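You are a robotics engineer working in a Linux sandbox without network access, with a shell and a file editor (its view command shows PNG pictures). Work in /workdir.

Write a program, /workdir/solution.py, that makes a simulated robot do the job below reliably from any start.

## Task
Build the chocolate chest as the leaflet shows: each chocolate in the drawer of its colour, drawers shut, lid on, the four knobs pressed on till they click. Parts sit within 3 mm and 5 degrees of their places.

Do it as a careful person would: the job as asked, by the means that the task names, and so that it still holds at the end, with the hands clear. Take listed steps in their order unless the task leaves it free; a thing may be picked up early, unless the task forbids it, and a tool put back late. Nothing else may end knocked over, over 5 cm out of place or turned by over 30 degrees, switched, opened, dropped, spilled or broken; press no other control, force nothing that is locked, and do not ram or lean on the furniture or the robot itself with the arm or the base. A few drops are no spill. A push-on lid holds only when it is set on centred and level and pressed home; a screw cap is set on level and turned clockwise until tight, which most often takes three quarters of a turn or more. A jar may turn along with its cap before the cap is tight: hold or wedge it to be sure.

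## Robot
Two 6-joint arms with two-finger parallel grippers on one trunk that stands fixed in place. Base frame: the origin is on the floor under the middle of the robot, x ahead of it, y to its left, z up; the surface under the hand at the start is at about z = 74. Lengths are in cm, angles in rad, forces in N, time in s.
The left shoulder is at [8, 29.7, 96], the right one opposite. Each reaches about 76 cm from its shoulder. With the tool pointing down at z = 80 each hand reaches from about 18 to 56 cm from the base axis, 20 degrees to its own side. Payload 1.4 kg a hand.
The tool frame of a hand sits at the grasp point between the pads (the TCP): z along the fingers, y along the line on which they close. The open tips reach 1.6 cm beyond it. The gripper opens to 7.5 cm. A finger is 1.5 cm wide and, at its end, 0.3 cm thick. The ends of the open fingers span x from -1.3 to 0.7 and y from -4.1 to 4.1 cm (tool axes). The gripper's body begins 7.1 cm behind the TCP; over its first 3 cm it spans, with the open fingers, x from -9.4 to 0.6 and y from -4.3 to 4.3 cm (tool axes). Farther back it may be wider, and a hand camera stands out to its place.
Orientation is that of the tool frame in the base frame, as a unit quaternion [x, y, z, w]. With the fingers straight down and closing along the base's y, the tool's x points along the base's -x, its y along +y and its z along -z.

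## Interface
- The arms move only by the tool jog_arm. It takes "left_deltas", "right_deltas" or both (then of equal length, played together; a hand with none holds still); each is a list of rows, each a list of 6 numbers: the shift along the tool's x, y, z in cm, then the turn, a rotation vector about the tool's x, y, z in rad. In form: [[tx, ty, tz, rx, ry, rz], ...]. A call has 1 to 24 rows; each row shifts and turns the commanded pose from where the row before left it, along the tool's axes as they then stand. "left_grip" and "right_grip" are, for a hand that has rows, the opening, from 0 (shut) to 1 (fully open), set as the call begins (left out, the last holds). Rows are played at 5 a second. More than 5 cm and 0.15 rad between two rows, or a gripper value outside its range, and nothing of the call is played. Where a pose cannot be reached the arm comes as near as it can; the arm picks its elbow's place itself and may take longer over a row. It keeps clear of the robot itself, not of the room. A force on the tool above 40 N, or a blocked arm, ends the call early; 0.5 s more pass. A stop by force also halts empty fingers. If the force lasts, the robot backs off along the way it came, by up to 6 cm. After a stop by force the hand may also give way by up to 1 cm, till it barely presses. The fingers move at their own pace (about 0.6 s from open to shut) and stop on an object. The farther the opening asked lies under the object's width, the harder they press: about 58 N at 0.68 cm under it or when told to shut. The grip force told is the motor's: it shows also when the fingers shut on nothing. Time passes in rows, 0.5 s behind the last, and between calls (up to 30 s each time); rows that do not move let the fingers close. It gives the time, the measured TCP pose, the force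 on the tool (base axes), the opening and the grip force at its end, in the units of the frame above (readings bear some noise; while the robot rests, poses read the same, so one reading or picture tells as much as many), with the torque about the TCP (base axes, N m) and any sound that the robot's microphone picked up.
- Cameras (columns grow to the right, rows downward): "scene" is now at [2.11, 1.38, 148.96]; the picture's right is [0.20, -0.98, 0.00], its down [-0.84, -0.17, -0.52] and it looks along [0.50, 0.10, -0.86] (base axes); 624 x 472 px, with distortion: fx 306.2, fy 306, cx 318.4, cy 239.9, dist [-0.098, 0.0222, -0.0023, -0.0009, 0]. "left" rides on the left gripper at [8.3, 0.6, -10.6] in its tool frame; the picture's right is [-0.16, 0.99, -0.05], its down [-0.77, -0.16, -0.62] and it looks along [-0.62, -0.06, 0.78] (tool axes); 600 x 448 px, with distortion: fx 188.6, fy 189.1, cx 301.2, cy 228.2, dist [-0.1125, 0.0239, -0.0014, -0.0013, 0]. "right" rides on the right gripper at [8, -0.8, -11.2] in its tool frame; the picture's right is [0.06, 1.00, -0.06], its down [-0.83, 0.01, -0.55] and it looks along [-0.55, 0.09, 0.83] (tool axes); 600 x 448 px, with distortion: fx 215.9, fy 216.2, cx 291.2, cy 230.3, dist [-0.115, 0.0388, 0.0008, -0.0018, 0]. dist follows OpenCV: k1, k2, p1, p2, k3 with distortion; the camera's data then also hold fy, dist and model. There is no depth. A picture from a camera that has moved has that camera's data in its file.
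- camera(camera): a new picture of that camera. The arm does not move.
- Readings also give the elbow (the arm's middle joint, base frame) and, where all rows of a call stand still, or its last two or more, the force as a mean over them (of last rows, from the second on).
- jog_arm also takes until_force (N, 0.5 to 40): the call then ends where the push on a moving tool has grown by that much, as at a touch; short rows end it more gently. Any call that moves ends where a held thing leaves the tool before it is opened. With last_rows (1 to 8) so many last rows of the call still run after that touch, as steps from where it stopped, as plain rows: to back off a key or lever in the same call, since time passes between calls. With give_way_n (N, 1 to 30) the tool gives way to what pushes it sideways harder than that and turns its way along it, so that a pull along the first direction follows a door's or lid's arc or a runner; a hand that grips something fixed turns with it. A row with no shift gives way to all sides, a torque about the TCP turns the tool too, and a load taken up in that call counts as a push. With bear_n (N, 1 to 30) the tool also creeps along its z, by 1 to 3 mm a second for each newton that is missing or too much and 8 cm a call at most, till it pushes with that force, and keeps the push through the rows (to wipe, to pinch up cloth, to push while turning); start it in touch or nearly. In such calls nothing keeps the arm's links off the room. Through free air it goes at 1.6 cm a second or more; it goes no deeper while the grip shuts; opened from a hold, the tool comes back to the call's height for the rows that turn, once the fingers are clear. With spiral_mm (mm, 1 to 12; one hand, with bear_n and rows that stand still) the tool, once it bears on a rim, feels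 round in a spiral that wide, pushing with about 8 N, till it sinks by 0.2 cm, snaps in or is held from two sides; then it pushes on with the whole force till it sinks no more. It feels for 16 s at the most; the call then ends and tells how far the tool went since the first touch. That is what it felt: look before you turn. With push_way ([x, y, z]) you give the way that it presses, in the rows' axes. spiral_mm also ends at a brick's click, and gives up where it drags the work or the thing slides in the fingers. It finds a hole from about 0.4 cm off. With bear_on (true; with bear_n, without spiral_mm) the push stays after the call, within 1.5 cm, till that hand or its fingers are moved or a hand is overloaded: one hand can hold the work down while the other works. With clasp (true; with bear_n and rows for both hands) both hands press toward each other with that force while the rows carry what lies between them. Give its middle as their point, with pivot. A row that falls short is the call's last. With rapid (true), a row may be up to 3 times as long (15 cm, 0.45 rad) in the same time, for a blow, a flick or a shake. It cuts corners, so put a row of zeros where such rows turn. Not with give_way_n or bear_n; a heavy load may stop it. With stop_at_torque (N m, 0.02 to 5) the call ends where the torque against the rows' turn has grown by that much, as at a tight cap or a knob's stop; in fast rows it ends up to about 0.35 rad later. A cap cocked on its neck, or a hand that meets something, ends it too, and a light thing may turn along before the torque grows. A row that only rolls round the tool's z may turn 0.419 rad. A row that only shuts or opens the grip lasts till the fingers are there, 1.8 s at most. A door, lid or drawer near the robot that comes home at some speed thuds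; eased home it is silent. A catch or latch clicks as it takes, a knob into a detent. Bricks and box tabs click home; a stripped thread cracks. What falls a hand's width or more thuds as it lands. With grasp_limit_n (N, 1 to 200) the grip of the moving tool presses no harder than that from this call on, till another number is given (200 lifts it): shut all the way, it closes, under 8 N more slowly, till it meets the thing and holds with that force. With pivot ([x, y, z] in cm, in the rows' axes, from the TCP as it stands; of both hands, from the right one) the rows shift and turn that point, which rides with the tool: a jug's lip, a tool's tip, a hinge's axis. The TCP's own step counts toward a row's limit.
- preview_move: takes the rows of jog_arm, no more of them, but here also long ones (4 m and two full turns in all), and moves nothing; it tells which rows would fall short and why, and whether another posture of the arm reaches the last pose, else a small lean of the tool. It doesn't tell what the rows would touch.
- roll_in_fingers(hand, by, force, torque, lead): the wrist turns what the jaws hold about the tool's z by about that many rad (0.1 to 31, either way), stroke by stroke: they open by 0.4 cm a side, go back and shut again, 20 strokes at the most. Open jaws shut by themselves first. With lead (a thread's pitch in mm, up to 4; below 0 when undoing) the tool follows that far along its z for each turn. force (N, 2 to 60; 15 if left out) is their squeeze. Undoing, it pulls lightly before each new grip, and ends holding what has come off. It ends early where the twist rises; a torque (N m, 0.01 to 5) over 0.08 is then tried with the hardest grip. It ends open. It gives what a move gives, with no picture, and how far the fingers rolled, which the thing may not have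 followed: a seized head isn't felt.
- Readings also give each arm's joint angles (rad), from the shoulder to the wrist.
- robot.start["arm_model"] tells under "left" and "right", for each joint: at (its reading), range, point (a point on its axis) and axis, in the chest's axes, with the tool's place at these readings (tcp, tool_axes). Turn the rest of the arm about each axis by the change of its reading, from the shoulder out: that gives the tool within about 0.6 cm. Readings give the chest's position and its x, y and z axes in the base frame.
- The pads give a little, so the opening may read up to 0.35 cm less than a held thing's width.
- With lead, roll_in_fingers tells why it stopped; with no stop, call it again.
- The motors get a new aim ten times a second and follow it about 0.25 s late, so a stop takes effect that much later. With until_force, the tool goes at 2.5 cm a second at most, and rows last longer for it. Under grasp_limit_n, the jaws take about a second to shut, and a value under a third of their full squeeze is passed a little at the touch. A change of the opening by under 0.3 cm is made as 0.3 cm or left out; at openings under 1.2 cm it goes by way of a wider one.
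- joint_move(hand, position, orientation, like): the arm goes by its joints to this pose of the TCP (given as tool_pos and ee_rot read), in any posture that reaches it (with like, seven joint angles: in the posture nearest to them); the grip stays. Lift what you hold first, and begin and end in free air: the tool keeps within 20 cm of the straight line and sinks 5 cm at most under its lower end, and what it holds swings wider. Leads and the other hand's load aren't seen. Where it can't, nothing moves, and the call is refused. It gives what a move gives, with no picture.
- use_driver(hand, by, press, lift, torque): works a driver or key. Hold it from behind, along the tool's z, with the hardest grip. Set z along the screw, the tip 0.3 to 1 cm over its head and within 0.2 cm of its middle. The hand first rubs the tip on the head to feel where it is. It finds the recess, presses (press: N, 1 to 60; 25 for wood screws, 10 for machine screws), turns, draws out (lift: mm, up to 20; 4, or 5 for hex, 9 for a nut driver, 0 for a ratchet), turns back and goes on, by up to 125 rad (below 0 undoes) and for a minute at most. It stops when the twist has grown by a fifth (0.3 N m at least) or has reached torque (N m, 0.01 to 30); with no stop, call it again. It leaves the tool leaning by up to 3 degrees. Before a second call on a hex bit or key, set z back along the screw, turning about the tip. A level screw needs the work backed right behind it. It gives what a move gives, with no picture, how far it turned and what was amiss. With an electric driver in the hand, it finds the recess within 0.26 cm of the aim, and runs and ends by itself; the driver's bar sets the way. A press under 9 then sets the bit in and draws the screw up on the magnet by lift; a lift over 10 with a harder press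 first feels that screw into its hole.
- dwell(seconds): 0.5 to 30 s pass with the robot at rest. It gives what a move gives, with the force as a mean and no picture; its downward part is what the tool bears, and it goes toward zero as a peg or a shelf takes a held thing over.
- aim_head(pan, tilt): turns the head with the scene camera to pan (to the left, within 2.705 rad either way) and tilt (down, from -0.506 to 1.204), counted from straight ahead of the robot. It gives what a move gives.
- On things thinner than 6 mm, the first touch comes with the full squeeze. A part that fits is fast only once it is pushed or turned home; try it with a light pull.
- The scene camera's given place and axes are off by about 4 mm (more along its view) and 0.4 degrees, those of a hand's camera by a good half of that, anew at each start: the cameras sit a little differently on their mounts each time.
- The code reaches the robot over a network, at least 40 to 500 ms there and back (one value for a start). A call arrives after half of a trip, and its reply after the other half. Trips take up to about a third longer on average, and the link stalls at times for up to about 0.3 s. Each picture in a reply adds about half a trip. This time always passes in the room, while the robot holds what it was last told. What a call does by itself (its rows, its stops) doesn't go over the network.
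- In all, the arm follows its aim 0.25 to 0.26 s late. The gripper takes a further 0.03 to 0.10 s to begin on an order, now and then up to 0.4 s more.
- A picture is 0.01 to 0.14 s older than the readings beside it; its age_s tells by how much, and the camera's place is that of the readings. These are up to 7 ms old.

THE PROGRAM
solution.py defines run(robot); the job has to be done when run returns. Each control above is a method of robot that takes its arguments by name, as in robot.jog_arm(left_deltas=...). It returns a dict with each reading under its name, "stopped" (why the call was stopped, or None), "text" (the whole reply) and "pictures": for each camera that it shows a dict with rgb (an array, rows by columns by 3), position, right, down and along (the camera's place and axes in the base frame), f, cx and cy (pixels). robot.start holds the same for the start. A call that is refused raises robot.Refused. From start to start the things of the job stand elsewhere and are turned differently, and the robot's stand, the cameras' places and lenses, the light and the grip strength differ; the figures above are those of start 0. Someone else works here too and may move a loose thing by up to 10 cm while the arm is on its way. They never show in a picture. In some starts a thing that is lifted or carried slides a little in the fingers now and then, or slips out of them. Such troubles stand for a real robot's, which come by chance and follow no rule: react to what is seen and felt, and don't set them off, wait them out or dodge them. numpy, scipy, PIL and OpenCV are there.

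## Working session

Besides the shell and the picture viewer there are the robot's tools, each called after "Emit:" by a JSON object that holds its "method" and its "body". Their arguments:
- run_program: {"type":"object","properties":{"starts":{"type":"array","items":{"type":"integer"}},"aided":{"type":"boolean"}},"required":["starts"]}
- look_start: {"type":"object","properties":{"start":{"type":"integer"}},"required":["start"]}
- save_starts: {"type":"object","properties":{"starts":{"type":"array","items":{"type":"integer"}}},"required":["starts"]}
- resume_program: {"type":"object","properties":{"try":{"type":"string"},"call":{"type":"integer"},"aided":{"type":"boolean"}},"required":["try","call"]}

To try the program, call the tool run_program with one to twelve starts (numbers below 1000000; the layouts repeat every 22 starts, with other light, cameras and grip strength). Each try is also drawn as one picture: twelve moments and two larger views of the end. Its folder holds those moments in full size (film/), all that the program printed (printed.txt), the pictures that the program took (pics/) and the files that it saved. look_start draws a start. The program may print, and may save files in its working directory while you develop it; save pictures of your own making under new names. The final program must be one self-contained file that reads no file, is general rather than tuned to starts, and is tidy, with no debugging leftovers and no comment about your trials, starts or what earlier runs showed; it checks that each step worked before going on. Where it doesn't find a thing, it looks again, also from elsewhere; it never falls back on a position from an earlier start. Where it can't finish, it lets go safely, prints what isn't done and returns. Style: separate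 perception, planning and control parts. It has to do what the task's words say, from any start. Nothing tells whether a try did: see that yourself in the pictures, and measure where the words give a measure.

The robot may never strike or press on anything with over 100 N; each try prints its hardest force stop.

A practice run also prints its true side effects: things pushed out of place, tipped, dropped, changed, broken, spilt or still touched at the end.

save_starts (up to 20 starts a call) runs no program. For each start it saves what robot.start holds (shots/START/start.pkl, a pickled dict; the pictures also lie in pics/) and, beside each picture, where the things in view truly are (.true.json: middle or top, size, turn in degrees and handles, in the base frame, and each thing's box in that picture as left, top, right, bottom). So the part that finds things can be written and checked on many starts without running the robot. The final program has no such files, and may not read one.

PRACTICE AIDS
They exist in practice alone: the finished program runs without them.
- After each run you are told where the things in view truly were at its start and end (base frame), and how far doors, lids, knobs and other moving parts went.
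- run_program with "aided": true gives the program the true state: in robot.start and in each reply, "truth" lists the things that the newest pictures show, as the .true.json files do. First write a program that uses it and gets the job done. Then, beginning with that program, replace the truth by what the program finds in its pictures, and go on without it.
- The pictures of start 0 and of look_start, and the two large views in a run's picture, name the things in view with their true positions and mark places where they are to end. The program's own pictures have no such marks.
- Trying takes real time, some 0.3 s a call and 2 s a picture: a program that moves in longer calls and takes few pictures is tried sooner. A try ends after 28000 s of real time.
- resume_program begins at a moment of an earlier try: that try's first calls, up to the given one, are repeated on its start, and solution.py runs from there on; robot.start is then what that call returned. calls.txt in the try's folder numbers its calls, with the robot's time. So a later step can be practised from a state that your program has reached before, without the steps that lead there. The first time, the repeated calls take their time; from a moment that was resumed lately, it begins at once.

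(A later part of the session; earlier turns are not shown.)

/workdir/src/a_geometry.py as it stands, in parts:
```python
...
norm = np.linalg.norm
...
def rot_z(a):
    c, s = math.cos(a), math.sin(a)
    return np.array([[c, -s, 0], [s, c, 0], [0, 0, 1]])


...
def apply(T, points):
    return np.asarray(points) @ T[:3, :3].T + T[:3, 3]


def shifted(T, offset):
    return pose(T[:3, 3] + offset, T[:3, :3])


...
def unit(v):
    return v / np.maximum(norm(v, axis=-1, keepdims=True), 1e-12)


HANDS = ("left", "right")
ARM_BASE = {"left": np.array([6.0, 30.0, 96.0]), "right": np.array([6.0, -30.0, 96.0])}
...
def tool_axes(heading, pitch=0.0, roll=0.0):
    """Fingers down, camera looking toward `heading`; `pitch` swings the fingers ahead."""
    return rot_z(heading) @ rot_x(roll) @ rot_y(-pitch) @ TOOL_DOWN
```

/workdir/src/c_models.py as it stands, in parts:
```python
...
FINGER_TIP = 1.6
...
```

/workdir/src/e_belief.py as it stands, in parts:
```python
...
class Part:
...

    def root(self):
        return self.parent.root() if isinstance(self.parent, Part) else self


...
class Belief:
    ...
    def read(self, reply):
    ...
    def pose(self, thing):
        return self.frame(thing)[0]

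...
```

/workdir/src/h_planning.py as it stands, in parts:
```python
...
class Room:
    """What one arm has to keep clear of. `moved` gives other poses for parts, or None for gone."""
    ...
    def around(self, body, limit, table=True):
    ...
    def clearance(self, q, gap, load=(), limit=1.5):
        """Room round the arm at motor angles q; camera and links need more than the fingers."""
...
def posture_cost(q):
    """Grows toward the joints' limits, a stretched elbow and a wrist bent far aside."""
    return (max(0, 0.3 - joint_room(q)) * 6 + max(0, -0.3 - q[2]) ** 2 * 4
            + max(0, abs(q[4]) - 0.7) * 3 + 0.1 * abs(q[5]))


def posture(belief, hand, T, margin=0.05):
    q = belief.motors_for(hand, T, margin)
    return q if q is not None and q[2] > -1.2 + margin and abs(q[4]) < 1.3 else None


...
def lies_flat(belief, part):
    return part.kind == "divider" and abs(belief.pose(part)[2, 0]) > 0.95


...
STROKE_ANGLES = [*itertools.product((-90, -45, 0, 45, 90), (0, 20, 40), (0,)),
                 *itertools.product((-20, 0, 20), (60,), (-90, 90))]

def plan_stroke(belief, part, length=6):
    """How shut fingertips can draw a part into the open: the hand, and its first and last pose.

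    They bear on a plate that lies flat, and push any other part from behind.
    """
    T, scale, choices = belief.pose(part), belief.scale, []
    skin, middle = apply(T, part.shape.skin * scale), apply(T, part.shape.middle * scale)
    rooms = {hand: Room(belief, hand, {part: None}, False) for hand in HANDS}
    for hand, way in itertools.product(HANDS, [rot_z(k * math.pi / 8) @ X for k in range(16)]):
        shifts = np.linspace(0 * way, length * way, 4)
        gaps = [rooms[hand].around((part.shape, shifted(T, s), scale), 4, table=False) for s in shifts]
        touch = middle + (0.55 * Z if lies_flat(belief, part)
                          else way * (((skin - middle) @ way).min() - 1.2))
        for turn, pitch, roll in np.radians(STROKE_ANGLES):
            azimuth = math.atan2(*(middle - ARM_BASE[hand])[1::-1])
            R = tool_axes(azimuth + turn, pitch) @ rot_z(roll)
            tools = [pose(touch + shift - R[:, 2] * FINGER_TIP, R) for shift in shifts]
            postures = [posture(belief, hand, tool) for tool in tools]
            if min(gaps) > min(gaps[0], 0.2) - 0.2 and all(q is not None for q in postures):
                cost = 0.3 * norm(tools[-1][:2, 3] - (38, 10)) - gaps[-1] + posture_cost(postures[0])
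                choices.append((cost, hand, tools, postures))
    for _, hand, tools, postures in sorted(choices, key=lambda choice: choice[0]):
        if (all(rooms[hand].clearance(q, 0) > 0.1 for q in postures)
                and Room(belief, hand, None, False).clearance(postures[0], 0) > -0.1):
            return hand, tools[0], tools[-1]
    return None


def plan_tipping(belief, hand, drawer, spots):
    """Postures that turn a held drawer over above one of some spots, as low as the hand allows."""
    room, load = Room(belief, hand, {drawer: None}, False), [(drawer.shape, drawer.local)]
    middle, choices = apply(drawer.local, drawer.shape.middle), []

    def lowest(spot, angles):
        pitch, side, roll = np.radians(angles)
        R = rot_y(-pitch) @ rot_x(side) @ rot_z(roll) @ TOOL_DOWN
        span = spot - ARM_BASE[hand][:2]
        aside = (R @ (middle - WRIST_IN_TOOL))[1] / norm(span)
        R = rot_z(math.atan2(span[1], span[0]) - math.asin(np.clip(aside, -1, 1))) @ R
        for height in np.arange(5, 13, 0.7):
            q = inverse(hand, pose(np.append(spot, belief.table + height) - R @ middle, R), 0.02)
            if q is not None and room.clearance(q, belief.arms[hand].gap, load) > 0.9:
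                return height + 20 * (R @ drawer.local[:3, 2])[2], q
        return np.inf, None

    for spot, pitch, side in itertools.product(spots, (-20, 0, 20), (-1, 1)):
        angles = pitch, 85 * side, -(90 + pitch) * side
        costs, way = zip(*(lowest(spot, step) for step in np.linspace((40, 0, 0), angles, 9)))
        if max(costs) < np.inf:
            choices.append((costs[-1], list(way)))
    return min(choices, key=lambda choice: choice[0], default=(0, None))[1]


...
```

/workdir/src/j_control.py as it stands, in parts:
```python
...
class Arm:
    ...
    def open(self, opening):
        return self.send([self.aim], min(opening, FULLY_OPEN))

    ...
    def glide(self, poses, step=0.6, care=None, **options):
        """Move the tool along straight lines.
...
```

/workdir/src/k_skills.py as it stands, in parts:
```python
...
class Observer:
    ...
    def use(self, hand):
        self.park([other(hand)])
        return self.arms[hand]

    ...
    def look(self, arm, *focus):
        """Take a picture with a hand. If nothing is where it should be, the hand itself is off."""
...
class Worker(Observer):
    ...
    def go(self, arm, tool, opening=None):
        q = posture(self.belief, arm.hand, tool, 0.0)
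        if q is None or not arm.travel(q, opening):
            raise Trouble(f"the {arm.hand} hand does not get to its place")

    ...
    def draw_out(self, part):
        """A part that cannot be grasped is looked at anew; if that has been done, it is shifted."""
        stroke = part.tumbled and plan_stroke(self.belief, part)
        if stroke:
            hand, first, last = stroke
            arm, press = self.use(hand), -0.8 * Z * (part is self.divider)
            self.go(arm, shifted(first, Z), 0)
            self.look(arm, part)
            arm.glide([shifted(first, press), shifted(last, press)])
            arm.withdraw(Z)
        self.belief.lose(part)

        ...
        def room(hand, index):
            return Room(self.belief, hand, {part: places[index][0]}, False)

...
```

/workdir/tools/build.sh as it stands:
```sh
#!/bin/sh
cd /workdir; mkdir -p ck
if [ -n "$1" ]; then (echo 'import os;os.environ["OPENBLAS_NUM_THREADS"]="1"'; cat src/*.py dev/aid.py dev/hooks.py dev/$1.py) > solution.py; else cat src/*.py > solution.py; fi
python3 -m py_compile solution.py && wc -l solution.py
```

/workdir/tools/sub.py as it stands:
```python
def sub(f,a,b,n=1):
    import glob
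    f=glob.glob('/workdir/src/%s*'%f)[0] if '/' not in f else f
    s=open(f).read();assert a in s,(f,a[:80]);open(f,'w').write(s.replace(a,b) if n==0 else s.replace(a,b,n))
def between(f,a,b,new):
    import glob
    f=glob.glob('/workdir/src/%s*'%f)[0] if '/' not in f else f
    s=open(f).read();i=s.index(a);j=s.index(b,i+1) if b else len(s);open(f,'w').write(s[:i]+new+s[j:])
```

```bash
cd /workdir; cat > /tmp/e.py <<'EOF'
exec(open('/workdir/tools/sub.py').read())
between('h_','def plan_stroke(','def plan_tipping','''def stroke_ways(belief, room, part):
    """The best few shifts over the table that bring a part into the open, with the room gained."""
    T, ways = shifted(belief.pose(part), 0.3 * Z), []
    for k, length in itertools.product(range(24), (6, 9.5)):
        way = rot_z(k * math.pi / 12) @ X * length
        gaps = [room.around((part.shape, shifted(T, way * share), belief.scale), 4, table=False)
                for share in np.linspace(0, 1, 7)]
        if min(gaps) > min(gaps[0], 0.15) - 0.15:
            ways.append((way, gaps[-1] - 0.1 * length - 5 * (gaps[-1] < 0.6)))
    return ways


def plan_stroke(belief, part):
    """How shut fingertips can draw a part into the open: the hand, and its first and last pose.

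    They bear on a plate that lies flat, and push any other part from behind.
    """
    T, scale, choices = belief.pose(part), belief.scale, []
    skin, middle = apply(T, part.shape.skin * scale), apply(T, part.shape.middle * scale)
    rooms = {hand: Room(belief, hand, {part: None}, False) for hand in HANDS}
    for hand, (way, gain) in itertools.product(HANDS, stroke_ways(belief, rooms["left"], part)):
        touch = middle + (0.55 * Z if lies_flat(belief, part)
                          else unit(way) * (((skin - middle) @ unit(way)).min() - 1.2))
        for turn, pitch, roll in np.radians(STROKE_ANGLES):
            azimuth = math.atan2(*(middle - ARM_BASE[hand])[1::-1])
            R = tool_axes(azimuth + turn, pitch) @ rot_z(roll)
            tools = [pose(touch + way * k / 3 - R[:, 2] * FINGER_TIP, R) for k in range(4)]
            postures = [posture(belief, hand, tool) for tool in tools]
            if all(q is not None for q in postures):
                cost = 0.3 * norm(tools[-1][:2, 3] - (38, 10)) - gain + posture_cost(postures[0])
                choices.append((cost, hand, tools, postures))
    for _, hand, tools, postures in sorted(choices, key=lambda choice: choice[0]):
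        if (all(rooms[hand].clearance(q, 0) > 0.1 for q in postures)
                and Room(belief, hand, None, False).clearance(postures[0], 0) > -0.1):
            return hand, tools[0], tools[-1]
    return None


''')
sub('h_','The best few shifts over','The shifts over')
sub('k_','''            arm, press = self.use(hand), -0.8 * Z * (part is self.divider)
            self.go(arm, shifted(first, Z), 0)
            self.look(arm, part)
            arm.glide([shifted(first, press), shifted(last, press)])
''','''            arm, down = self.use(hand), -Z * lies_flat(self.belief, part)
            self.go(arm, shifted(first, Z), 0)
            self.look(arm, part)
            arm.glide([shifted(first, down * 0.8), shifted(last, down * (0.6 + part.local[2, 3]))])
''')
EOF
python3 /tmp/e.py; cat dev/x11.py dev/x12.py; sed -n '/^def come_to_rest/,/^def spot_in_drawer/p' src/g_search.py; grep -n "^def " src/g_search.py; tools/build.sh x3; python3 tools/lint.py | grep -v "unused local" | head
```

```text
KINDS=('drawer','chocolate','shelf','lid','knob')
_gtc=Fitter.go_to_chest;DROPPED=set()
def go_to_chest(s,arm,tool,opening=None):
    p=arm.holding()
    if p and p.kind in KINDS and p not in DROPPED:
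        DROPPED.add(p);rng=np.random.default_rng(int(SPY.clock*100));sweep=Arm.sweep
        def sw(a,postures,opening=None,step=3.2):
            aims=[]
            for q in postures:aims+=a.steps(aims[-1] if aims else a.aim,q,step)
            n=max(1,int(rng.uniform(.1,.95)*len(aims)));a.send(aims[:n]);a.send((aims[n:]+aims[-1:])[:1],max(a.gap,0)+1.3)
            log('DROP',p.name,where(s.belief,p));s.belief.lose(p);raise Trouble('dropped '+p.name)
        Arm.sweep=sw
        try:s.go(arm,tool,opening)
        finally:Arm.sweep=sweep
    return _gtc(s,arm,tool,opening)
Fitter.go_to_chest=go_to_chest
def experiment(job,name):
    if name is None:
        job.persist(job.prepare);log(job.belief.scale,job.belief.table);checkpoint(job,'-1')
    try:
        for n,step in list(enumerate(job.steps))[int(name)+1 if name else 0:]:
            try:job.persist(job.fit,step)
            except Trouble:
                if not step.part.is_round:raise
                print('SKIP',step.part.name);job.clear_hands();step.part.tumbled=False
            checkpoint(job,str(n))
        job.persist(job.check_front);[true_seat(job,s) for s in job.steps];print('DONE')
    except Trouble as t:print(t)
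    job.clear_hands()
TRIES=4
_print=(lambda f:lambda *a,**k:f(*a,**k) if 'file' in k or str(a[0]).startswith(('cpu','Trace')) else None)(_print)
KINDS=('divider',)
_gtc=Fitter.go_to_chest;DROPPED=set()
def go_to_chest(s,arm,tool,opening=None):
    p=arm.holding()
    if p and p.kind in KINDS and p not in DROPPED:
        DROPPED.add(p);rng=np.random.default_rng(int(SPY.clock*100));sweep=Arm.sweep
        def sw(a,postures,opening=None,step=3.2):
            aims=[]
            for q in postures:aims+=a.steps(aims[-1] if aims else a.aim,q,step)
            n=max(1,int(rng.uniform(.1,.95)*len(aims)));a.send(aims[:n]);a.send((aims[n:]+aims[-1:])[:1],max(a.gap,0)+1.3)
            log('DROP',p.name,where(s.belief,p));s.belief.lose(p);raise Trouble('dropped '+p.name)
        Arm.sweep=sw
        try:s.go(arm,tool,opening)
        finally:Arm.sweep=sweep
    return _gtc(s,arm,tool,opening)
Fitter.go_to_chest=go_to_chest
def experiment(job,name):
    if name is None:
        job.persist(job.prepare);log(job.belief.scale,job.belief.table);checkpoint(job,'-1')
    try:
        for n,step in [(0,job.steps[0])]:
            try:job.persist(job.fit,step)
            except Trouble:
                if not step.part.is_round:raise
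                print('SKIP',step.part.name);job.clear_hands();step.part.tumbled=False
            checkpoint(job,str(n))
        print('DONE')
    except Trouble as t:print(t)
    job.clear_hands()
TRIES=6
_print=(lambda f:lambda *a,**k:f(*a,**k) if 'file' in k or str(a[0]).startswith(('cpu','Trace')) else None)(_print)
def come_to_rest(belief, part, T):
    """The pose on the table into which a part settles when it is let go at T."""
    face = max([UPRIGHT, *TIPPED[part.kind], *(R @ rot_z(math.pi) for R in TIPPED[part.kind])],
               key=lambda R: R[2] @ T[2, :3])[2]
    up = T[:3, :3] @ face
    R = rot_exp(unit(np.cross(up, Z)) * math.acos(min(up[2], 1.0))) @ T[:3, :3]
    middle = apply(T, part.shape.middle * belief.scale)
    return shifted(resting(part.shape, R, belief.scale), (*middle[:2], belief.table))


def on_level(view, pixels, height):
    """Where the pixels' rays meet the level `height` above the table."""
    camera = view.camera()[0]
    rays = view.lens.rays(pixels) @ camera[:3, :3].T
    drop = view.belief.table + height - camera[2, 3]
    return camera[:3, 3] + rays * drop / np.minimum(rays[..., 2:], -1e-3)


def table_outline(view):
    """The corners of the green table top, as far as the view shows it."""
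    green = view.colour_map(COLOUR["table"], 1) * view.lens.valid[::2, ::2] > 0.6
    green = cv2.morphologyEx(green.astype("u1"), cv2.MORPH_OPEN, np.ones((3, 3), "u1"))
    brightness = view.hsv[::2, ::2, 2]
    green &= brightness > 0.55 * (brightness * green).sum() / (green.sum() + 1)
    _, labels, stats, _ = cv2.connectedComponentsWithStats(green)
    areas = stats[1:, cv2.CC_STAT_AREA]
    large = np.isin(labels, 1 + np.nonzero(areas > areas.sum() / 20)[0])
    spots = on_level(view, np.argwhere(large)[:, ::-1] * 2, 0)[:, :2]
    spots = np.vstack([spots[norm(spots - WORK_AREA.mean(axis=0), axis=1) < 70], WORK_AREA])
    return cv2.convexHull(spots.astype("f4"))


def side_wall(outline):
    """The plane, facing the robot, of the wall along the table's left edge."""
    edges = (outline - np.roll(outline, 1, axis=0))[:, 0]
    sideways = max((rot_z(yaw)[:, 1] for yaw in np.linspace(-0.45, 0.45, 91)),
                   key=lambda way: norm(edges, axis=1) @ np.exp(-(unit(edges) @ way[:2] / 0.04) ** 2))
    return np.append(-sideways, (outline @ sideways[:2]).max() - 1.0)


def inside(outline, point):
    return cv2.pointPolygonTest(outline, (float(point[0]), float(point[1])), True)


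def blobs(view, colour, placed, join=0):
    """Middles and areas of the patches of a colour that no known body accounts for."""
    known = np.zeros(view.image.shape[:2], "u1")
    for shape, T, scale in placed:
        for piece in shape.solids:
            if piece.colour == colour or piece.colour >= COLOUR["wood"]:
                corners = apply(T, piece.corners * scale)
                if (corners[:, 2] > NEAR).sum() > 2:
                    pixels = view.lens.project(corners[corners[:, 2] > NEAR])
                    cv2.fillConvexPoly(known, cv2.convexHull(pixels.round().astype("i4")), 1)
    mask = (view.colour_map(colour) > 0.5) & view.lens.valid
    mask = (mask & (cv2.dilate(known, np.ones((3, 3), "u1")) == 0)).astype("u1")
    mask = cv2.morphologyEx(mask, cv2.MORPH_CLOSE if join > 0 else cv2.MORPH_OPEN,
                            np.ones((abs(join) + 1,) * 2, "u1"))
    _, _, stats, middles = cv2.connectedComponentsWithStats(mask)
    return middles[1:], stats[1:, cv2.CC_STAT_AREA]


def match_shapes(view, shape, colour, others, poses, middle):
    """Slide the shape at each pose over the picture; gives overlaps and poses."""
    lens, back, scale = view.lens, inv(view.camera()[0]), view.belief.scale
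    centre, depth = lens.project(apply(back, middle)), apply(back, middle)[2]
    corners = np.vstack([apply(back @ T, shape.boxes.reshape(-1, 3) * scale) for T in poses])
    if corners[:, 2].min() < NEAR:
        return []
    step = max(abs(lens.project(corners) - centre).max() / 13, 0.4)
    level = int(np.clip(math.log2(step) + 0.3, 0, 4))
    window, patch = (centre + np.mgrid[-n:n + 1, -n:n + 1].T * step for n in (27, 17))
    near = [b for b in others if may_hide((shape, back @ poses[0], 2 * scale), b)]
    stage = view.stage(near or others[:1])
    distance, shown = (a.reshape(55, 55) for a in stage.cast(window.reshape(-1, 2))[:2])
    open_view = ((distance > depth) & lookup(lens.valid, window)).astype("f4")
    bare = open_view * (shown < 0)
    mat = bare * sample(view.colour_map(COLOUR["table"], level), window / 2 ** level)
    charts, found = {}, []

    def overlap(chart, mask):
        return cv2.matchTemplate(chart, mask.astype("f4"), cv2.TM_CCORR)

    for T in poses:
        model = view.stage([(shape, back @ T, scale)])
        colours = model.colours[model.cast(patch.reshape(-1, 2))[1]].reshape(35, 35)
        weights = np.where(colours == COLOUR["table"], 0, TELLING[colours])
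        hits = 0
        for c in {colour, *np.unique(colours[weights > 0])}:
            if c not in charts:
                charts[c] = (sample(view.colour_map(c, level), window / 2 ** level) * open_view
                             * (stage.colours[shown] != c))
            hits = hits + overlap(charts[c], weights * (colours == c))
        body = (colours != COLOUR["table"]).astype("u1")
        rim = (cv2.dilate(body, np.ones((9, 9), "u1")) - body) * TELLING[colour]
        score = hits / (overlap(0.3 + 0.7 * open_view, weights) + overlap(charts[colour], rim) + 1)
        score *= overlap(mat, rim) >= 0.25 * overlap(bare, rim) - 4
        _, best, _, place = cv2.minMaxLoc(score)
        spot = on_level(view, centre + (np.array(place) - 10) * step, middle[2] - view.belief.table)
        found.append((best, shifted(T, spot - middle)))
    return found


def sightings(view, part, shape, others, table):
    """Pixels where a patch of the part's colour and of a likely size lies over the table."""
    corners = shape.boxes[shape.colours == part.colour].reshape(-1, 3)
    size = np.prod(np.ptp(corners, axis=0).clip(1.5) * view.belief.scale) ** (1 / 3)
    join = {"carcass": 6, "lid": 6, "shelf": -3}.get(part.kind, 0)
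    for pixel, area in zip(*blobs(view, part.colour, others, join)):
        spot = on_level(view, pixel, shape.middle[2])
        share = area / (size * view.lens.f / apply(inv(view.camera()[0]), spot)[2]) ** 2
        if area >= 6 and 0.1 < share < 6 and inside(table, spot) > -1:
            yield pixel


def headings(part, R):
    """The turn R at all yaws in which the part looks different."""
    level = abs(R[2, 2]) > 0.99
    count = 24 if not level or part.kind == "carcass" else 1 if part.is_round else 12
    return [rot_z(k * math.pi / 12) @ R for k in range(count)]


def levels_under(view, pixel, others):
    """Heights of what a thing that is seen at a pixel may lie on: the table, or other parts."""
    pixels, camera = pixel + np.mgrid[-6:7:6, -6:7:6].reshape(2, -1).T, view.camera()[0]
    depth, shown, normals = view.stage(others).cast(pixels)
    heights = apply(camera, view.lens.rays(pixels) * depth[:, None])[:, 2] - view.belief.table
    return {0.0, *heights[(shown >= 0) & (normals @ camera[2, :3] > 0.99) & (heights < 12)].round(1)}


def sign_of_foot(view, part, T):
    """From -1 to 1: whether a round part at T (in the camera's frame) shows its foot, if it should.

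    A knob has its dark socket there, and a chocolate is evenly lit.
    """
    angles = np.arange(12) * math.pi / 6
    rings = np.c_[np.cos(angles), np.sin(angles), 0 * angles] * np.c_[[0.1, 0.35, 0.62, 0.8]][..., None]
    pixels = view.lens.project(apply(T, rings * part.shape.high[0] * view.belief.scale))
    light = np.log(sample(view.hsv, pixels)[..., 2] + 10)
    if part.kind == "knob":
        sign = ramp(np.median(light[2]) - light[0].min(), 0.1, 0.4)
    else:
        sign = ramp(light.std(), 0.12, 0.04)
    return (2 * sign - 1) * ramp(unit(T[:3, 3]) @ T[:3, 2], 0.3, 0.6)


Guess = namedtuple("Guess", "score merit pose askew")
FOOT_WEIGHT = {"knob": 0.3, "chocolate": 0.12}


def weigh(view, part, shape, others, T, overlap, askew):
    """Fit a shape from the pose T on. Unless askew, it keeps its height and its side up."""
    belief, back = view.belief, inv(view.camera()[0])
    doubt = [0.9, 0.9, 0.9, 0.18, 0.18, 0.18] if askew else [0.6, 0.6, 0.3, 0.01, 0.01, 0.12]
    loose = np.vstack([adjoint(back @ pose(apply(T, shape.middle))) * doubt, np.zeros(6)])
    spread = loose @ loose.T + np.diag([0] * 6 + [belief.cov[0, 0]])
    fit = Fit(view, (shape, back @ T, belief.scale), others, spread)
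    found = inv(back) @ fit.placed()[1]
    if not askew:
        pixel = view.lens.project(apply(back, found[:3, 3]))
        found = pose(on_level(view, pixel, T[2, 3] - belief.table),
                     rot_z(yaw_of(found @ inv(T))) @ T[:3, :3])
    hint = FOOT_WEIGHT[part.kind] * sign_of_foot(view, part, fit.placed()[1]) if part.is_round else 0
    return Guess(fit.merit + overlap / 2 + hint, fit.merit, found, askew)


def guesses(view, part, table, turns, spot=None):
    """Poses in which a view may show a part that lies in one of some ways, or (None) askew.

    With a spot, only the patches nearest to it are tried.
    """
    belief, scale, shape = view.belief, view.belief.scale, joined(view.belief.pieces(part))
    others = [body for thing, body in view.bodies().items() if thing not in belief.family(part)]
    groups = ([headings(part, R) for R in turns] if turns
              else Rotation.random(1200, random_state=0).as_matrix().reshape(4, -1, 3, 3))
    pixels, matches = list(sightings(view, part, shape, others, table)), []
    each, in_all = (24, 40) if part.is_round else (6, 8 * len(turns)) if turns else (15, 60)
    if spot is not None:
        expected = view.lens.project(apply(inv(view.camera()[0]), spot))
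        pixels = sorted(pixels, key=lambda pixel: norm(pixel - expected))[:1 if part.located else 3]
    for pixel, group in itertools.product(pixels, groups):
        rise = np.mean([apply(resting(shape, R, scale), shape.middle * scale)[2] for R in group[:20]])
        levels = levels_under(view, pixel, others) if turns else (0.5, 3.5, 7)
        for level in levels if part.tumbled else [0]:
            middle = on_level(view, pixel, level + rise)
            poses = [pose(middle - R @ shape.middle * scale, R) for R in group]
            found = match_shapes(view, shape, part.colour, others, poses, middle)
            matches += sorted(found, key=lambda match: -match[0])[:each]
    matches = sorted(matches, key=lambda match: -match[0])[:in_all]
    if part.located and matches and not turns:
        matches.append((matches[0][0], belief.pose(part)))
    weighed = [weigh(view, part, shape, others, T, overlap, not turns)
               for overlap, T in matches if overlap > 0.45]
    return [guess for guess in weighed if guess.merit
            and (spot is None or norm(guess.pose[:3, 3] - spot) < (12 if part.located else 30))]


def half_turns(belief, plate, T):
    """The four poses in which a plate takes up the same room as at T."""
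    middle = pose(plate.shape.middle * belief.scale)
    return [T @ middle @ pose(R=R) @ inv(middle)
            for R in (UPRIGHT, rot_x(math.pi), rot_y(math.pi), rot_z(math.pi))]


def adopt(view, part, guess):
    T, askew = guess.pose, guess.askew
    if part.kind == "divider":
        T = max(half_turns(view.belief, part, T), key=lambda U: U[2, 2])
        askew = askew or T[2, 2] > 0.5
    sigma = ANY_WAY * 0.6 if askew else ON_TABLE * 0.8
    view.belief.put(part, None, shifted(T, -Z * view.belief.table), sigma)
    part.facing = 0.0
    track_part(view, part, 0.0)


def find(view, part, table):
    """Search a view for a part that stands upright."""
    found = guesses(view, part, table, [UPRIGHT])
    if found:
        adopt(view, part, max(found, key=lambda guess: guess.score))


def is_alike(part, T, U):
    """Whether two poses of a part are about the same, as far as its outline tells."""
    _, along, up = np.sum(T[:3, :3] * U[:3, :3], axis=0)
    return (norm(apply(T, part.shape.middle) - apply(U, part.shape.middle)) < 1.2
            and (abs(up) if part.kind == "divider" else up) > 0.92
            and (part.is_round or abs(along) > 0.95))


def gap_to_others(belief, part, T, shrink=0.0):
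    """The distance, up to 1 cm, from a part at T that is made smaller by `shrink` to the others."""
    scale = belief.scale * (1 - shrink / part.shape.radius)
    body = part.shape, T @ pose(part.shape.middle * (belief.scale - scale)), scale
    return min(gap_between(body, (p.shape, belief.pose(p), belief.scale), 1.0)
               for p in belief.located() if p.root() is not part)


def make_out(view, part, table, spot=None):
    """Search a close view for a part that may lie in any way, near a spot or its known place.

    Plain ways get the preference, and so do those that the last views have shown, too.
    """
    def rank(guess):
        earlier = [max([1.3] + [old.score for old in olds if is_alike(part, old.pose, guess.pose)])
                   for olds in part.glimpses]
        plain = (0.1 if part.tumbled else 0.3) * (tilt_of(guess.pose) < 0.1) - 0.2 * guess.askew
        overlaps = gap_to_others(belief, part, guess.pose, 0.8) < -0.05
        far = max(0, norm(apply(guess.pose, part.shape.middle) - spot) - 5)
        return np.mean([guess.score, *earlier]) + plain - 0.4 * overlaps - 0.04 * far

    belief = view.belief
    if spot is None:
        spot = apply(belief.pose(part), part.shape.middle)
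    found = guesses(view, part, table, [UPRIGHT, *TIPPED[part.kind]], spot)
    if part.tumbled and not part.is_round and all(guess.merit < 1.6 for guess in found):
        found += [guess for guess in guesses(view, part, table, None, spot)
                  if guess.merit > 1.3 and gap_to_others(belief, part, guess.pose) < 0.8]
        if part.located and view.confirms(part):
            found.append(Guess(view.fits[part].merit + 0.4, 0, belief.pose(part), True))
    if found:
        best, part.glimpses = max(found, key=rank), [found, *part.glimpses[:4]]
        if not (part.located and view.confirms(part) and is_alike(part, belief.pose(part), best.pose)):
            adopt(view, part, best)
    return part.located and view.confirms(part)


def spot_in_drawer(view, part, drawer):
7:def resting(shape, R, scale):
14:def come_to_rest(belief, part, T):
24:def on_level(view, pixels, height):
32:def table_outline(view):
46:def side_wall(outline):
54:def inside(outline, point):
58:def blobs(view, colour, placed, join=0):
76:def match_shapes(view, shape, colour, others, poses, middle):
117:def sightings(view, part, shape, others, table):
129:def headings(part, R):
136:def levels_under(view, pixel, others):
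144:def sign_of_foot(view, part, T):
164:def weigh(view, part, shape, others, T, overlap, askew):
180:def guesses(view, part, table, turns, spot=None):
211:def half_turns(belief, plate, T):
218:def adopt(view, part, guess):
229:def find(view, part, table):
236:def is_alike(part, T, U):
244:def gap_to_others(belief, part, T, shrink=0.0):
252:def make_out(view, part, table, spot=None):
281:def spot_in_drawer(view, part, drawer):
299:def find_in_drawers(view, part):
316:def read_leaflet(view):
3269 solution.py
unused globals ['CAMERA_CUT', 'PALETTE', '_', 'grid', 'overlay', 'truth_scale']
unused methods ['persistent_id', 'persistent_load'] unused attrs []
unknown attrs ['play']
long lines 89 276
```

Emit:
{"method": "run_program", "body": {"starts": [45,51,52,54,47,29], "aided": true}}

```text
start 45: the program ran to its end; ended at 86 s after 49 calls; force stops 0; side effects: none; picture: runs/051_start45/film.png
truly, at the start (base frame, cm): chest carcass middle [51.9, 7.7, 78.0], turned -99.0 degrees; gold divider middle [56.3, 41.4, 75.8], turned 0.0 degrees; white shelf insert middle [46.3, 45.7, 75.3], turned -102.0 degrees; gold bow lid middle [41.7, -34.3, 75.0], turned -91.0 degrees; red paper drawer middle [56.3, 30.4, 75.1], turned -107.0 degrees; green paper drawer middle [40.0, 16.8, 75.1], turned 77.0 degrees; green foil chocolate middle [52.2, -10.9, 74.5], turned -101.0 degrees; blue paper drawer middle [63.1, 20.0, 75.1], turned 89.0 degrees; blue foil chocolate middle [65.4, -0.5, 74.5], turned -19.0 degrees; purple paper drawer middle [45.6, 28.5, 75.1], turned -121.0 degrees; purple foil chocolate middle [30.1, -11.8, 74.5], turned 102.0 degrees; gold drawer knob middle [36.7, -6.8, 74.3], turned 35.0 degrees; gold drawer knob middle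 [50.5, -4.8, 74.3], turned -171.0 degrees; gold drawer knob middle [60.7, -1.8, 74.3], turned 68.0 degrees; gold drawer knob middle [43.6, -6.6, 74.3], turned 152.0 degrees
truly, at the end (base frame, cm): chest carcass middle [51.9, 7.7, 78.0], turned -99.0 degrees; gold divider middle [56.3, 41.4, 75.8], turned 0.0 degrees; white shelf insert middle [46.3, 45.7, 75.3], turned -102.0 degrees; gold bow lid middle [41.7, -34.3, 75.0], turned -91.0 degrees; red paper drawer middle [56.3, 30.4, 75.1], turned -107.0 degrees; green paper drawer middle [40.0, 16.8, 75.1], turned 77.0 degrees; green foil chocolate middle [52.2, -10.9, 74.5], turned -101.0 degrees; blue paper drawer middle [63.1, 20.0, 75.1], turned 89.0 degrees; blue foil chocolate middle [65.4, -0.5, 74.5], turned -19.0 degrees; purple paper drawer middle [45.6, 28.5, 75.1], turned -121.0 degrees; purple foil chocolate middle [30.1, -11.8, 74.5], turned 102.0 degrees; gold drawer knob middle [36.7, -6.8, 74.3], turned 35.0 degrees; gold drawer knob middle [50.5, -4.8, 74.3], turned -171.0 degrees; gold drawer knob middle [60.7, -1.8, 74.3], turned 68.0 degrees; gold drawer knob middle [43.6, -6.6, 74.3], turned 152.0 degrees
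, in inspect
    return self.look_at(middle, 19 + part.shape.radius, part, part.parent, part.root(), **wishes)
           ~~~~~~~~~~~~^^^^^^^^^^^^^^^^^^^^^^^^^^^^^^^^^^^^^^^^^^^^^^^^^^^^^^^^^^^^^^^^^^^^^^^^^^
  File "solution.py", line 3173, in g
    r=f(s,*a,**k)
  File "solution.py", line 2431, in look_at
    return self.look(arm, *focus)
           ~~~~~~~~~^^^^^^^^^^^^^
  File "solution.py", line 2416, in look
    track(view, focus)
    ~~~~~^^^^^^^^^^^^^
  File "solution.py", line 3159, in track
    B=view.belief;C0=view.camera()[0];before={p:p.local.copy() for p in focus}
                                                ^^^^^^^
AttributeError: 'NoneType' object has no attribute 'local'

cpu 6 calls 49

start 51: the program ran to its end; ended at 107 s after 68 calls; force stops 0; side effects: none; picture: runs/051_start51/film.png
truly, at the start (base frame, cm): chest carcass middle [52.0, 2.1, 77.9], turned -84.0 degrees; gold divider middle [55.8, 44.7, 75.8], turned 6.0 degrees; white shelf insert middle [39.9, 48.0, 75.3], turned -94.0 degrees; gold bow lid middle [52.5, -20.0, 75.0], turned 136.0 degrees; green paper drawer middle [46.7, 20.3, 75.1], turned -91.0 degrees; green foil chocolate middle [64.5, -17.7, 74.5], turned 70.0 degrees; purple paper drawer middle [50.3, 31.9, 75.1], turned -61.0 degrees; purple foil chocolate middle [67.0, 25.5, 74.5], turned -118.0 degrees; red paper drawer middle [37.2, 26.2, 75.1], turned -71.0 degrees; red foil chocolate middle [55.3, 27.6, 74.5], turned -19.0 degrees; blue paper drawer middle [57.6, 19.6, 75.1], turned -61.0 degrees; blue foil chocolate middle [72.0, -5.8, 74.5], turned -136.0 degrees; gold drawer knob middle [42.7, 0.0, 74.3], turned -146.0 degrees; gold drawer knob middle [63.2, 6.2, 74.3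], turned 38.0 degrees; gold drawer knob middle [60.4, 10.6, 74.3], turned -90.0 degrees; gold drawer knob middle [45.9, 11.7, 74.3], turned -17.0 degrees
truly, at the end (base frame, cm): chest carcass middle [52.0, 2.1, 77.9], turned -84.0 degrees; white shelf insert middle [39.9, 48.0, 75.3], turned -94.0 degrees; gold bow lid middle [52.5, -20.0, 75.0], turned 136.0 degrees; green paper drawer middle [46.7, 20.3, 75.1], turned -91.0 degrees; green foil chocolate middle [64.5, -17.7, 74.5], turned 70.0 degrees; purple foil chocolate middle [67.0, 25.5, 74.5], turned -118.0 degrees; red paper drawer middle [37.2, 26.2, 75.1], turned -71.0 degrees; blue paper drawer middle [57.6, 19.6, 75.1], turned -61.0 degrees; blue foil chocolate middle [72.0, -5.8, 74.5], turned -136.0 degrees; gold drawer knob middle [32.4, 16.7, 74.3], turned 35.0 degrees; gold drawer knob middle [63.2, 6.2, 74.3], turned 38.0 degrees; gold drawer knob middle [60.4, 10.6, 74.3], turned -90.0 degrees; gold drawer knob middle [45.9, 11.7, 74.3], turned -17.0 degrees
Setback: the knob has slipped out.
, in inspect
    return self.look_at(middle, 19 + part.shape.radius, part, part.parent, part.root(), **wishes)
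           ~~~~~~~~~~~~^^^^^^^^^^^^^^^^^^^^^^^^^^^^^^^^^^^^^^^^^^^^^^^^^^^^^^^^^^^^^^^^^^^^^^^^^^
  File "solution.py", line 3173, in g
    r=f(s,*a,**k)
  File "solution.py", line 2431, in look_at
    return self.look(arm, *focus)
           ~~~~~~~~~^^^^^^^^^^^^^
  File "solution.py", line 2416, in look
    track(view, focus)
    ~~~~~^^^^^^^^^^^^^
  File "solution.py", line 3159, in track
    B=view.belief;C0=view.camera()[0];before={p:p.local.copy() for p in focus}
                                                ^^^^^^^
AttributeError: 'NoneType' object has no attribute 'local'

cpu 9 calls 68

start 52: the program ran to its end; ended at 1081 s after 850 calls; force stops 0; side effects: none; picture: runs/051_start52/film.png
truly, at the start (base frame, cm): chest carcass middle [51.1, -15.2, 78.8], turned -117.0 degrees; gold divider middle [55.1, 36.9, 76.8], turned -2.0 degrees; white shelf insert middle [27.1, 27.9, 76.4], turned -121.0 degrees; gold bow lid middle [40.0, -32.9, 76.1], turned -95.0 degrees; green paper drawer middle [46.3, 18.7, 76.1], turned 97.0 degrees; green foil chocolate middle [33.3, 4.8, 75.7], turned 107.0 degrees; red paper drawer middle [56.0, 25.2, 76.1], turned 71.0 degrees; red foil chocolate middle [60.2, 17.0, 75.7], turned 125.0 degrees; blue paper drawer middle [45.1, 28.3, 76.1], turned -95.0 degrees; blue foil chocolate middle [41.3, -0.2, 75.7], turned 28.0 degrees; purple paper drawer middle [47.6, 9.9, 76.1], turned -96.0 degrees; purple foil chocolate middle [56.2, -1.1, 75.7], turned 138.0 degrees; gold drawer knob middle [48.6, 1.1, 75.5], turned -130.0 degrees; gold drawer knob middle [37.6, -2.8, 75.5], turned -11.0 degrees; gold drawer knob middle [59.6, 10.2, 75.5], turned 17.0 degrees; gold drawer knob middle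 [51.2, -38.0, 75.5], turned -136.0 degrees
truly, at the end (base frame, cm): chest carcass middle [40.1, -5.1, 78.8], turned -134.0 degrees; gold divider middle [40.3, -5.2, 77.0], turned -134.0 degrees; white shelf insert middle [40.3, -5.3, 80.4], turned -134.0 degrees; gold bow lid middle [40.3, -5.1, 83.7], turned -134.0 degrees; green paper drawer middle [42.1, -2.8, 76.9], turned -134.0 degrees; green foil chocolate middle [42.2, -2.9, 76.7], turned 12.0 degrees; red paper drawer middle [38.0, -7.0, 76.9], turned -134.0 degrees; red foil chocolate middle [38.4, -7.3, 76.7], turned 173.0 degrees; blue paper drawer middle [41.9, -2.8, 80.4], turned -134.0 degrees; purple paper drawer middle [37.9, -7.1, 80.4], turned -134.0 degrees; gold drawer knob middle [35.3, 38.4, 75.5], turned -100.0 degrees; gold drawer knob middle [41.9, 17.0, 75.4], turned -93.0 degrees; gold drawer knob middle [59.6, 10.2, 75.5], turned 17.0 degrees; gold drawer knob middle [51.2, -38.0, 75.5], turned -136.0 degrees; leaflet middle [76.6, 2.9, 88.4], turned -91.0 degrees
Setback: the knob has slipped out.
, in inspect
    return self.look_at(middle, 19 + part.shape.radius, part, part.parent, part.root(), **wishes)
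           ~~~~~~~~~~~~^^^^^^^^^^^^^^^^^^^^^^^^^^^^^^^^^^^^^^^^^^^^^^^^^^^^^^^^^^^^^^^^^^^^^^^^^^
  File "solution.py", line 3173, in g
    r=f(s,*a,**k)
  File "solution.py", line 2431, in look_at
    return self.look(arm, *focus)
           ~~~~~~~~~^^^^^^^^^^^^^
  File "solution.py", line 2416, in look
    track(view, focus)
    ~~~~~^^^^^^^^^^^^^
  File "solution.py", line 3159, in track
    B=view.belief;C0=view.camera()[0];before={p:p.local.copy() for p in focus}
                                                ^^^^^^^
AttributeError: 'NoneType' object has no attribute 'local'

cpu 74 calls 850

start 54: the program ran to its end; ended at 196 s after 58 calls; force stops 0; side effects: none; picture: runs/051_start54/film.png
truly, at the start (base frame, cm): chest carcass middle [57.0, 9.8, 78.2], turned 129.0 degrees; gold divider middle [52.1, 54.7, 75.9], turned 5.0 degrees; white shelf insert middle [42.2, 55.9, 75.5], turned 37.0 degrees; gold bow lid middle [51.9, -12.9, 75.2], turned -80.0 degrees; blue paper drawer middle [57.8, 35.1, 75.2], turned 62.0 degrees; blue foil chocolate middle [31.6, -3.9, 74.7], turned -35.0 degrees; green paper drawer middle [37.8, 41.3, 75.2], turned 115.0 degrees; green foil chocolate middle [70.2, -1.1, 74.7], turned -95.0 degrees; purple paper drawer middle [62.8, 26.6, 75.2], turned -92.0 degrees; purple foil chocolate middle [45.4, 6.5, 74.7], turned 160.0 degrees; red paper drawer middle [49.5, 25.0, 75.2], turned -90.0 degrees; red foil chocolate middle [60.0, -8.8, 74.7], turned 101.0 degrees; gold drawer knob middle [32.1, -7.8, 74.5], turned 1.0 degrees; gold drawer knob middle [34.8, 28.6, 74.5], turned -85.0 degrees; gold drawer knob middle [33.2, 23.1, 74.5], turned 38.0 degrees; gold drawer knob middle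 [60.3, -25.1, 74.5], turned -59.0 degrees
truly, at the end (base frame, cm): chest carcass middle [57.0, 9.8, 78.2], turned 129.0 degrees; gold divider middle [52.1, 54.7, 75.9], turned 5.0 degrees; white shelf insert middle [42.2, 55.9, 75.5], turned 37.0 degrees; gold bow lid middle [51.9, -12.9, 75.2], turned -80.0 degrees; blue paper drawer middle [57.8, 35.1, 75.2], turned 62.0 degrees; blue foil chocolate middle [31.6, -3.9, 74.7], turned -35.0 degrees; green paper drawer middle [37.8, 41.3, 75.2], turned 115.0 degrees; green foil chocolate middle [70.2, -1.1, 74.7], turned -95.0 degrees; purple paper drawer middle [62.8, 26.6, 75.2], turned -92.0 degrees; purple foil chocolate middle [45.4, 6.5, 74.7], turned 160.0 degrees; red paper drawer middle [49.5, 25.0, 75.2], turned -90.0 degrees; red foil chocolate middle [60.0, -8.8, 74.7], turned 101.0 degrees; gold drawer knob middle [32.1, -7.8, 74.5], turned 1.0 degrees; gold drawer knob middle [34.8, 28.6, 74.5], turned -85.0 degrees; gold drawer knob middle [33.2, 23.1, 74.5], turned 38.0 degrees; gold drawer knob middle [60.3, -25.1, 74.5], turned -59.0 degrees
, in inspect
    return self.look_at(middle, 19 + part.shape.radius, part, part.parent, part.root(), **wishes)
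           ~~~~~~~~~~~~^^^^^^^^^^^^^^^^^^^^^^^^^^^^^^^^^^^^^^^^^^^^^^^^^^^^^^^^^^^^^^^^^^^^^^^^^^
  File "solution.py", line 3173, in g
    r=f(s,*a,**k)
  File "solution.py", line 2431, in look_at
    return self.look(arm, *focus)
           ~~~~~~~~~^^^^^^^^^^^^^
  File "solution.py", line 2416, in look
    track(view, focus)
    ~~~~~^^^^^^^^^^^^^
  File "solution.py", line 3159, in track
    B=view.belief;C0=view.camera()[0];before={p:p.local.copy() for p in focus}
                                                ^^^^^^^
AttributeError: 'NoneType' object has no attribute 'local'

cpu 94 calls 58

start 47: the program ran to its end; ended at 224 s after 137 calls; force stops 0; side effects: none; picture: runs/051_start47/film.png
truly, at the start (base frame, cm): chest carcass middle [50.8, 16.4, 79.0], turned 40.0 degrees; gold divider middle [49.7, 61.0, 77.0], turned 8.0 degrees; white shelf insert middle [29.3, 27.0, 76.6], turned -50.0 degrees; gold bow lid middle [53.6, -7.1, 76.3], turned -115.0 degrees; red paper drawer middle [49.4, 52.4, 76.4], turned -38.0 degrees; red foil chocolate middle [59.1, 5.9, 75.9], turned -25.0 degrees; purple paper drawer middle [40.0, 31.7, 76.4], turned -89.0 degrees; purple foil chocolate middle [61.5, 25.9, 75.9], turned 95.0 degrees; green paper drawer middle [39.1, 44.9, 76.4], turned -108.0 degrees; green foil chocolate middle [46.0, 26.9, 75.9], turned 113.0 degrees; blue paper drawer middle [61.4, 34.2, 76.4], turned -98.0 degrees; blue foil chocolate middle [32.9, -3.8, 75.9], turned -66.0 degrees; gold drawer knob middle [43.3, 3.3, 75.7], turned -47.0 degrees; gold drawer knob middle [39.8, 16.1, 75.7], turned 122.0 degrees; gold drawer knob middle [61.9, 39.9, 75.7], turned -26.0 degrees; gold drawer knob middle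 [50.0, 34.3, 75.7], turned -1.0 degrees
truly, at the end (base frame, cm): chest carcass middle [41.8, -2.3, 79.0], turned -131.0 degrees; gold divider middle [42.0, -2.4, 77.2], turned -131.0 degrees; white shelf insert middle [29.3, 27.0, 76.6], turned -50.0 degrees; gold bow lid middle [53.6, -7.1, 76.3], turned -115.0 degrees; red paper drawer middle [49.4, 52.4, 76.4], turned -38.0 degrees; red foil chocolate middle [59.1, 5.9, 75.9], turned -25.0 degrees; purple paper drawer middle [40.0, 31.7, 76.4], turned -89.0 degrees; purple foil chocolate middle [61.5, 25.9, 75.9], turned 95.0 degrees; green paper drawer middle [39.1, 44.9, 76.4], turned -108.0 degrees; green foil chocolate middle [46.0, 26.9, 75.9], turned 113.0 degrees; blue paper drawer middle [61.4, 34.2, 76.4], turned -98.0 degrees; blue foil chocolate middle [32.1, -3.7, 75.9], turned -67.0 degrees; gold drawer knob middle [28.0, 12.3, 75.7], turned -18.0 degrees; gold drawer knob middle [39.8, 16.1, 75.7], turned 122.0 degrees; gold drawer knob middle [61.9, 39.9, 75.7], turned -26.0 degrees; gold drawer knob middle [50.0, 34.3, 75.7], turned -1.0 degrees
, in inspect
    return self.look_at(middle, 19 + part.shape.radius, part, part.parent, part.root(), **wishes)
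           ~~~~~~~~~~~~^^^^^^^^^^^^^^^^^^^^^^^^^^^^^^^^^^^^^^^^^^^^^^^^^^^^^^^^^^^^^^^^^^^^^^^^^^
  File "solution.py", line 3173, in g
    r=f(s,*a,**k)
  File "solution.py", line 2431, in look_at
    return self.look(arm, *focus)
           ~~~~~~~~~^^^^^^^^^^^^^
  File "solution.py", line 2416, in look
    track(view, focus)
    ~~~~~^^^^^^^^^^^^^
  File "solution.py", line 3159, in track
    B=view.belief;C0=view.camera()[0];before={p:p.local.copy() for p in focus}
                                                ^^^^^^^
AttributeError: 'NoneType' object has no attribute 'local'

cpu 12 calls 137

start 29: the program ran to its end; ended at 223 s after 149 calls; force stops 0; side effects: none; picture: runs/051_start29/film.png
truly, at the start (base frame, cm): chest carcass middle [52.0, 2.1, 77.9], turned -84.0 degrees; gold divider middle [55.8, 44.7, 75.8], turned 6.0 degrees; white shelf insert middle [39.9, 48.0, 75.3], turned -94.0 degrees; gold bow lid middle [52.5, -20.0, 75.0], turned 136.0 degrees; green paper drawer middle [46.7, 20.3, 75.1], turned -91.0 degrees; green foil chocolate middle [64.5, -17.7, 74.5], turned 70.0 degrees; purple paper drawer middle [50.3, 31.9, 75.1], turned -61.0 degrees; purple foil chocolate middle [67.0, 25.5, 74.5], turned -118.0 degrees; red paper drawer middle [37.2, 26.2, 75.1], turned -71.0 degrees; red foil chocolate middle [55.3, 27.6, 74.5], turned -19.0 degrees; blue paper drawer middle [57.6, 19.6, 75.1], turned -61.0 degrees; blue foil chocolate middle [72.0, -5.8, 74.5], turned -136.0 degrees; gold drawer knob middle [42.7, 0.0, 74.3], turned -146.0 degrees; gold drawer knob middle [63.2, 6.2, 74.3], turned 38.0 degrees; gold drawer knob middle [60.4, 10.6, 74.3], turned -90.0 degrees; gold drawer knob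 middle [45.9, 11.7, 74.3], turned -17.0 degrees
truly, at the end (base frame, cm): chest carcass middle [41.4, -2.1, 77.9], turned -132.0 degrees; gold divider middle [41.6, -2.3, 76.0], turned -132.0 degrees; white shelf insert middle [39.9, 48.0, 75.3], turned -94.0 degrees; gold bow lid middle [52.5, -20.0, 75.0], turned 136.0 degrees; green paper drawer middle [46.7, 20.3, 75.1], turned -91.0 degrees; green foil chocolate middle [64.5, -17.7, 74.5], turned 70.0 degrees; purple paper drawer middle [50.3, 31.9, 75.1], turned -61.0 degrees; purple foil chocolate middle [67.0, 25.5, 74.5], turned -118.0 degrees; red paper drawer middle [37.2, 26.2, 75.1], turned -71.0 degrees; red foil chocolate middle [55.3, 27.6, 74.5], turned -19.0 degrees; blue paper drawer middle [57.6, 19.6, 75.1], turned -61.0 degrees; blue foil chocolate middle [72.0, -5.8, 74.5], turned -136.0 degrees; gold drawer knob middle [29.9, 16.0, 74.3], turned -116.0 degrees; gold drawer knob middle [63.2, 6.2, 74.3], turned 38.0 degrees; gold drawer knob middle [60.4, 10.6, 74.3], turned -90.0 degrees; gold drawer knob middle [45.9, 11.7, 74.3], turned -17.0 degrees
, in inspect
    return self.look_at(middle, 19 + part.shape.radius, part, part.parent, part.root(), **wishes)
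           ~~~~~~~~~~~~^^^^^^^^^^^^^^^^^^^^^^^^^^^^^^^^^^^^^^^^^^^^^^^^^^^^^^^^^^^^^^^^^^^^^^^^^^
  File "solution.py", line 3173, in g
    r=f(s,*a,**k)
  File "solution.py", line 2431, in look_at
    return self.look(arm, *focus)
           ~~~~~~~~~^^^^^^^^^^^^^
  File "solution.py", line 2416, in look
    track(view, focus)
    ~~~~~^^^^^^^^^^^^^
  File "solution.py", line 3159, in track
    B=view.belief;C0=view.camera()[0];before={p:p.local.copy() for p in focus}
                                                ^^^^^^^
AttributeError: 'NoneType' object has no attribute 'local'

cpu 12 calls 149
```

```bash
cd /workdir; cat > /tmp/e.py <<'EOF'
exec(open('/workdir/tools/sub.py').read())
sub('k_','part, part.parent, part.root(), **wishes)','*part.lineage(), **wishes)')
sub('e_','''    def root(self):
        return self.parent.root() if isinstance(self.parent, Part) else self
''','''    def lineage(self):
        """The part, the part that it sits in, and so on."""
        return [self, *(self.parent.lineage() if isinstance(self.parent, Part) else ())]

    def root(self):
        return self.lineage()[-1]
''')
EOF
python3 /tmp/e.py; grep -n "format_exc\|print_exc" dev/hooks.py | cut -c1-200; tools/build.sh x3; python3 /tmp/cs.py 051
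```

```text
91:        if sys.exception() and not isinstance(sys.exception(),Trouble):log('EXC',traceback.format_exc())
118:        log(traceback.format_exc());_print(traceback.format_exc()[-700:])
3273 solution.py
051_52 l u0 x0 p11 h-81 l6 c-0.03  [-1.4 -1.5 0.4] 0
051_52 r u1 x0 p11 h80 l0 c0.22  [ 0.8 -2.2 0.9] 0
051_52 l u0 x1 p10 h80 l7 c0.31  [-1.2 1.7 0.4] 0
051_52 r u1 x1 p23 h81 l0 c0.34  [0.7 1. 0.9] 0
```

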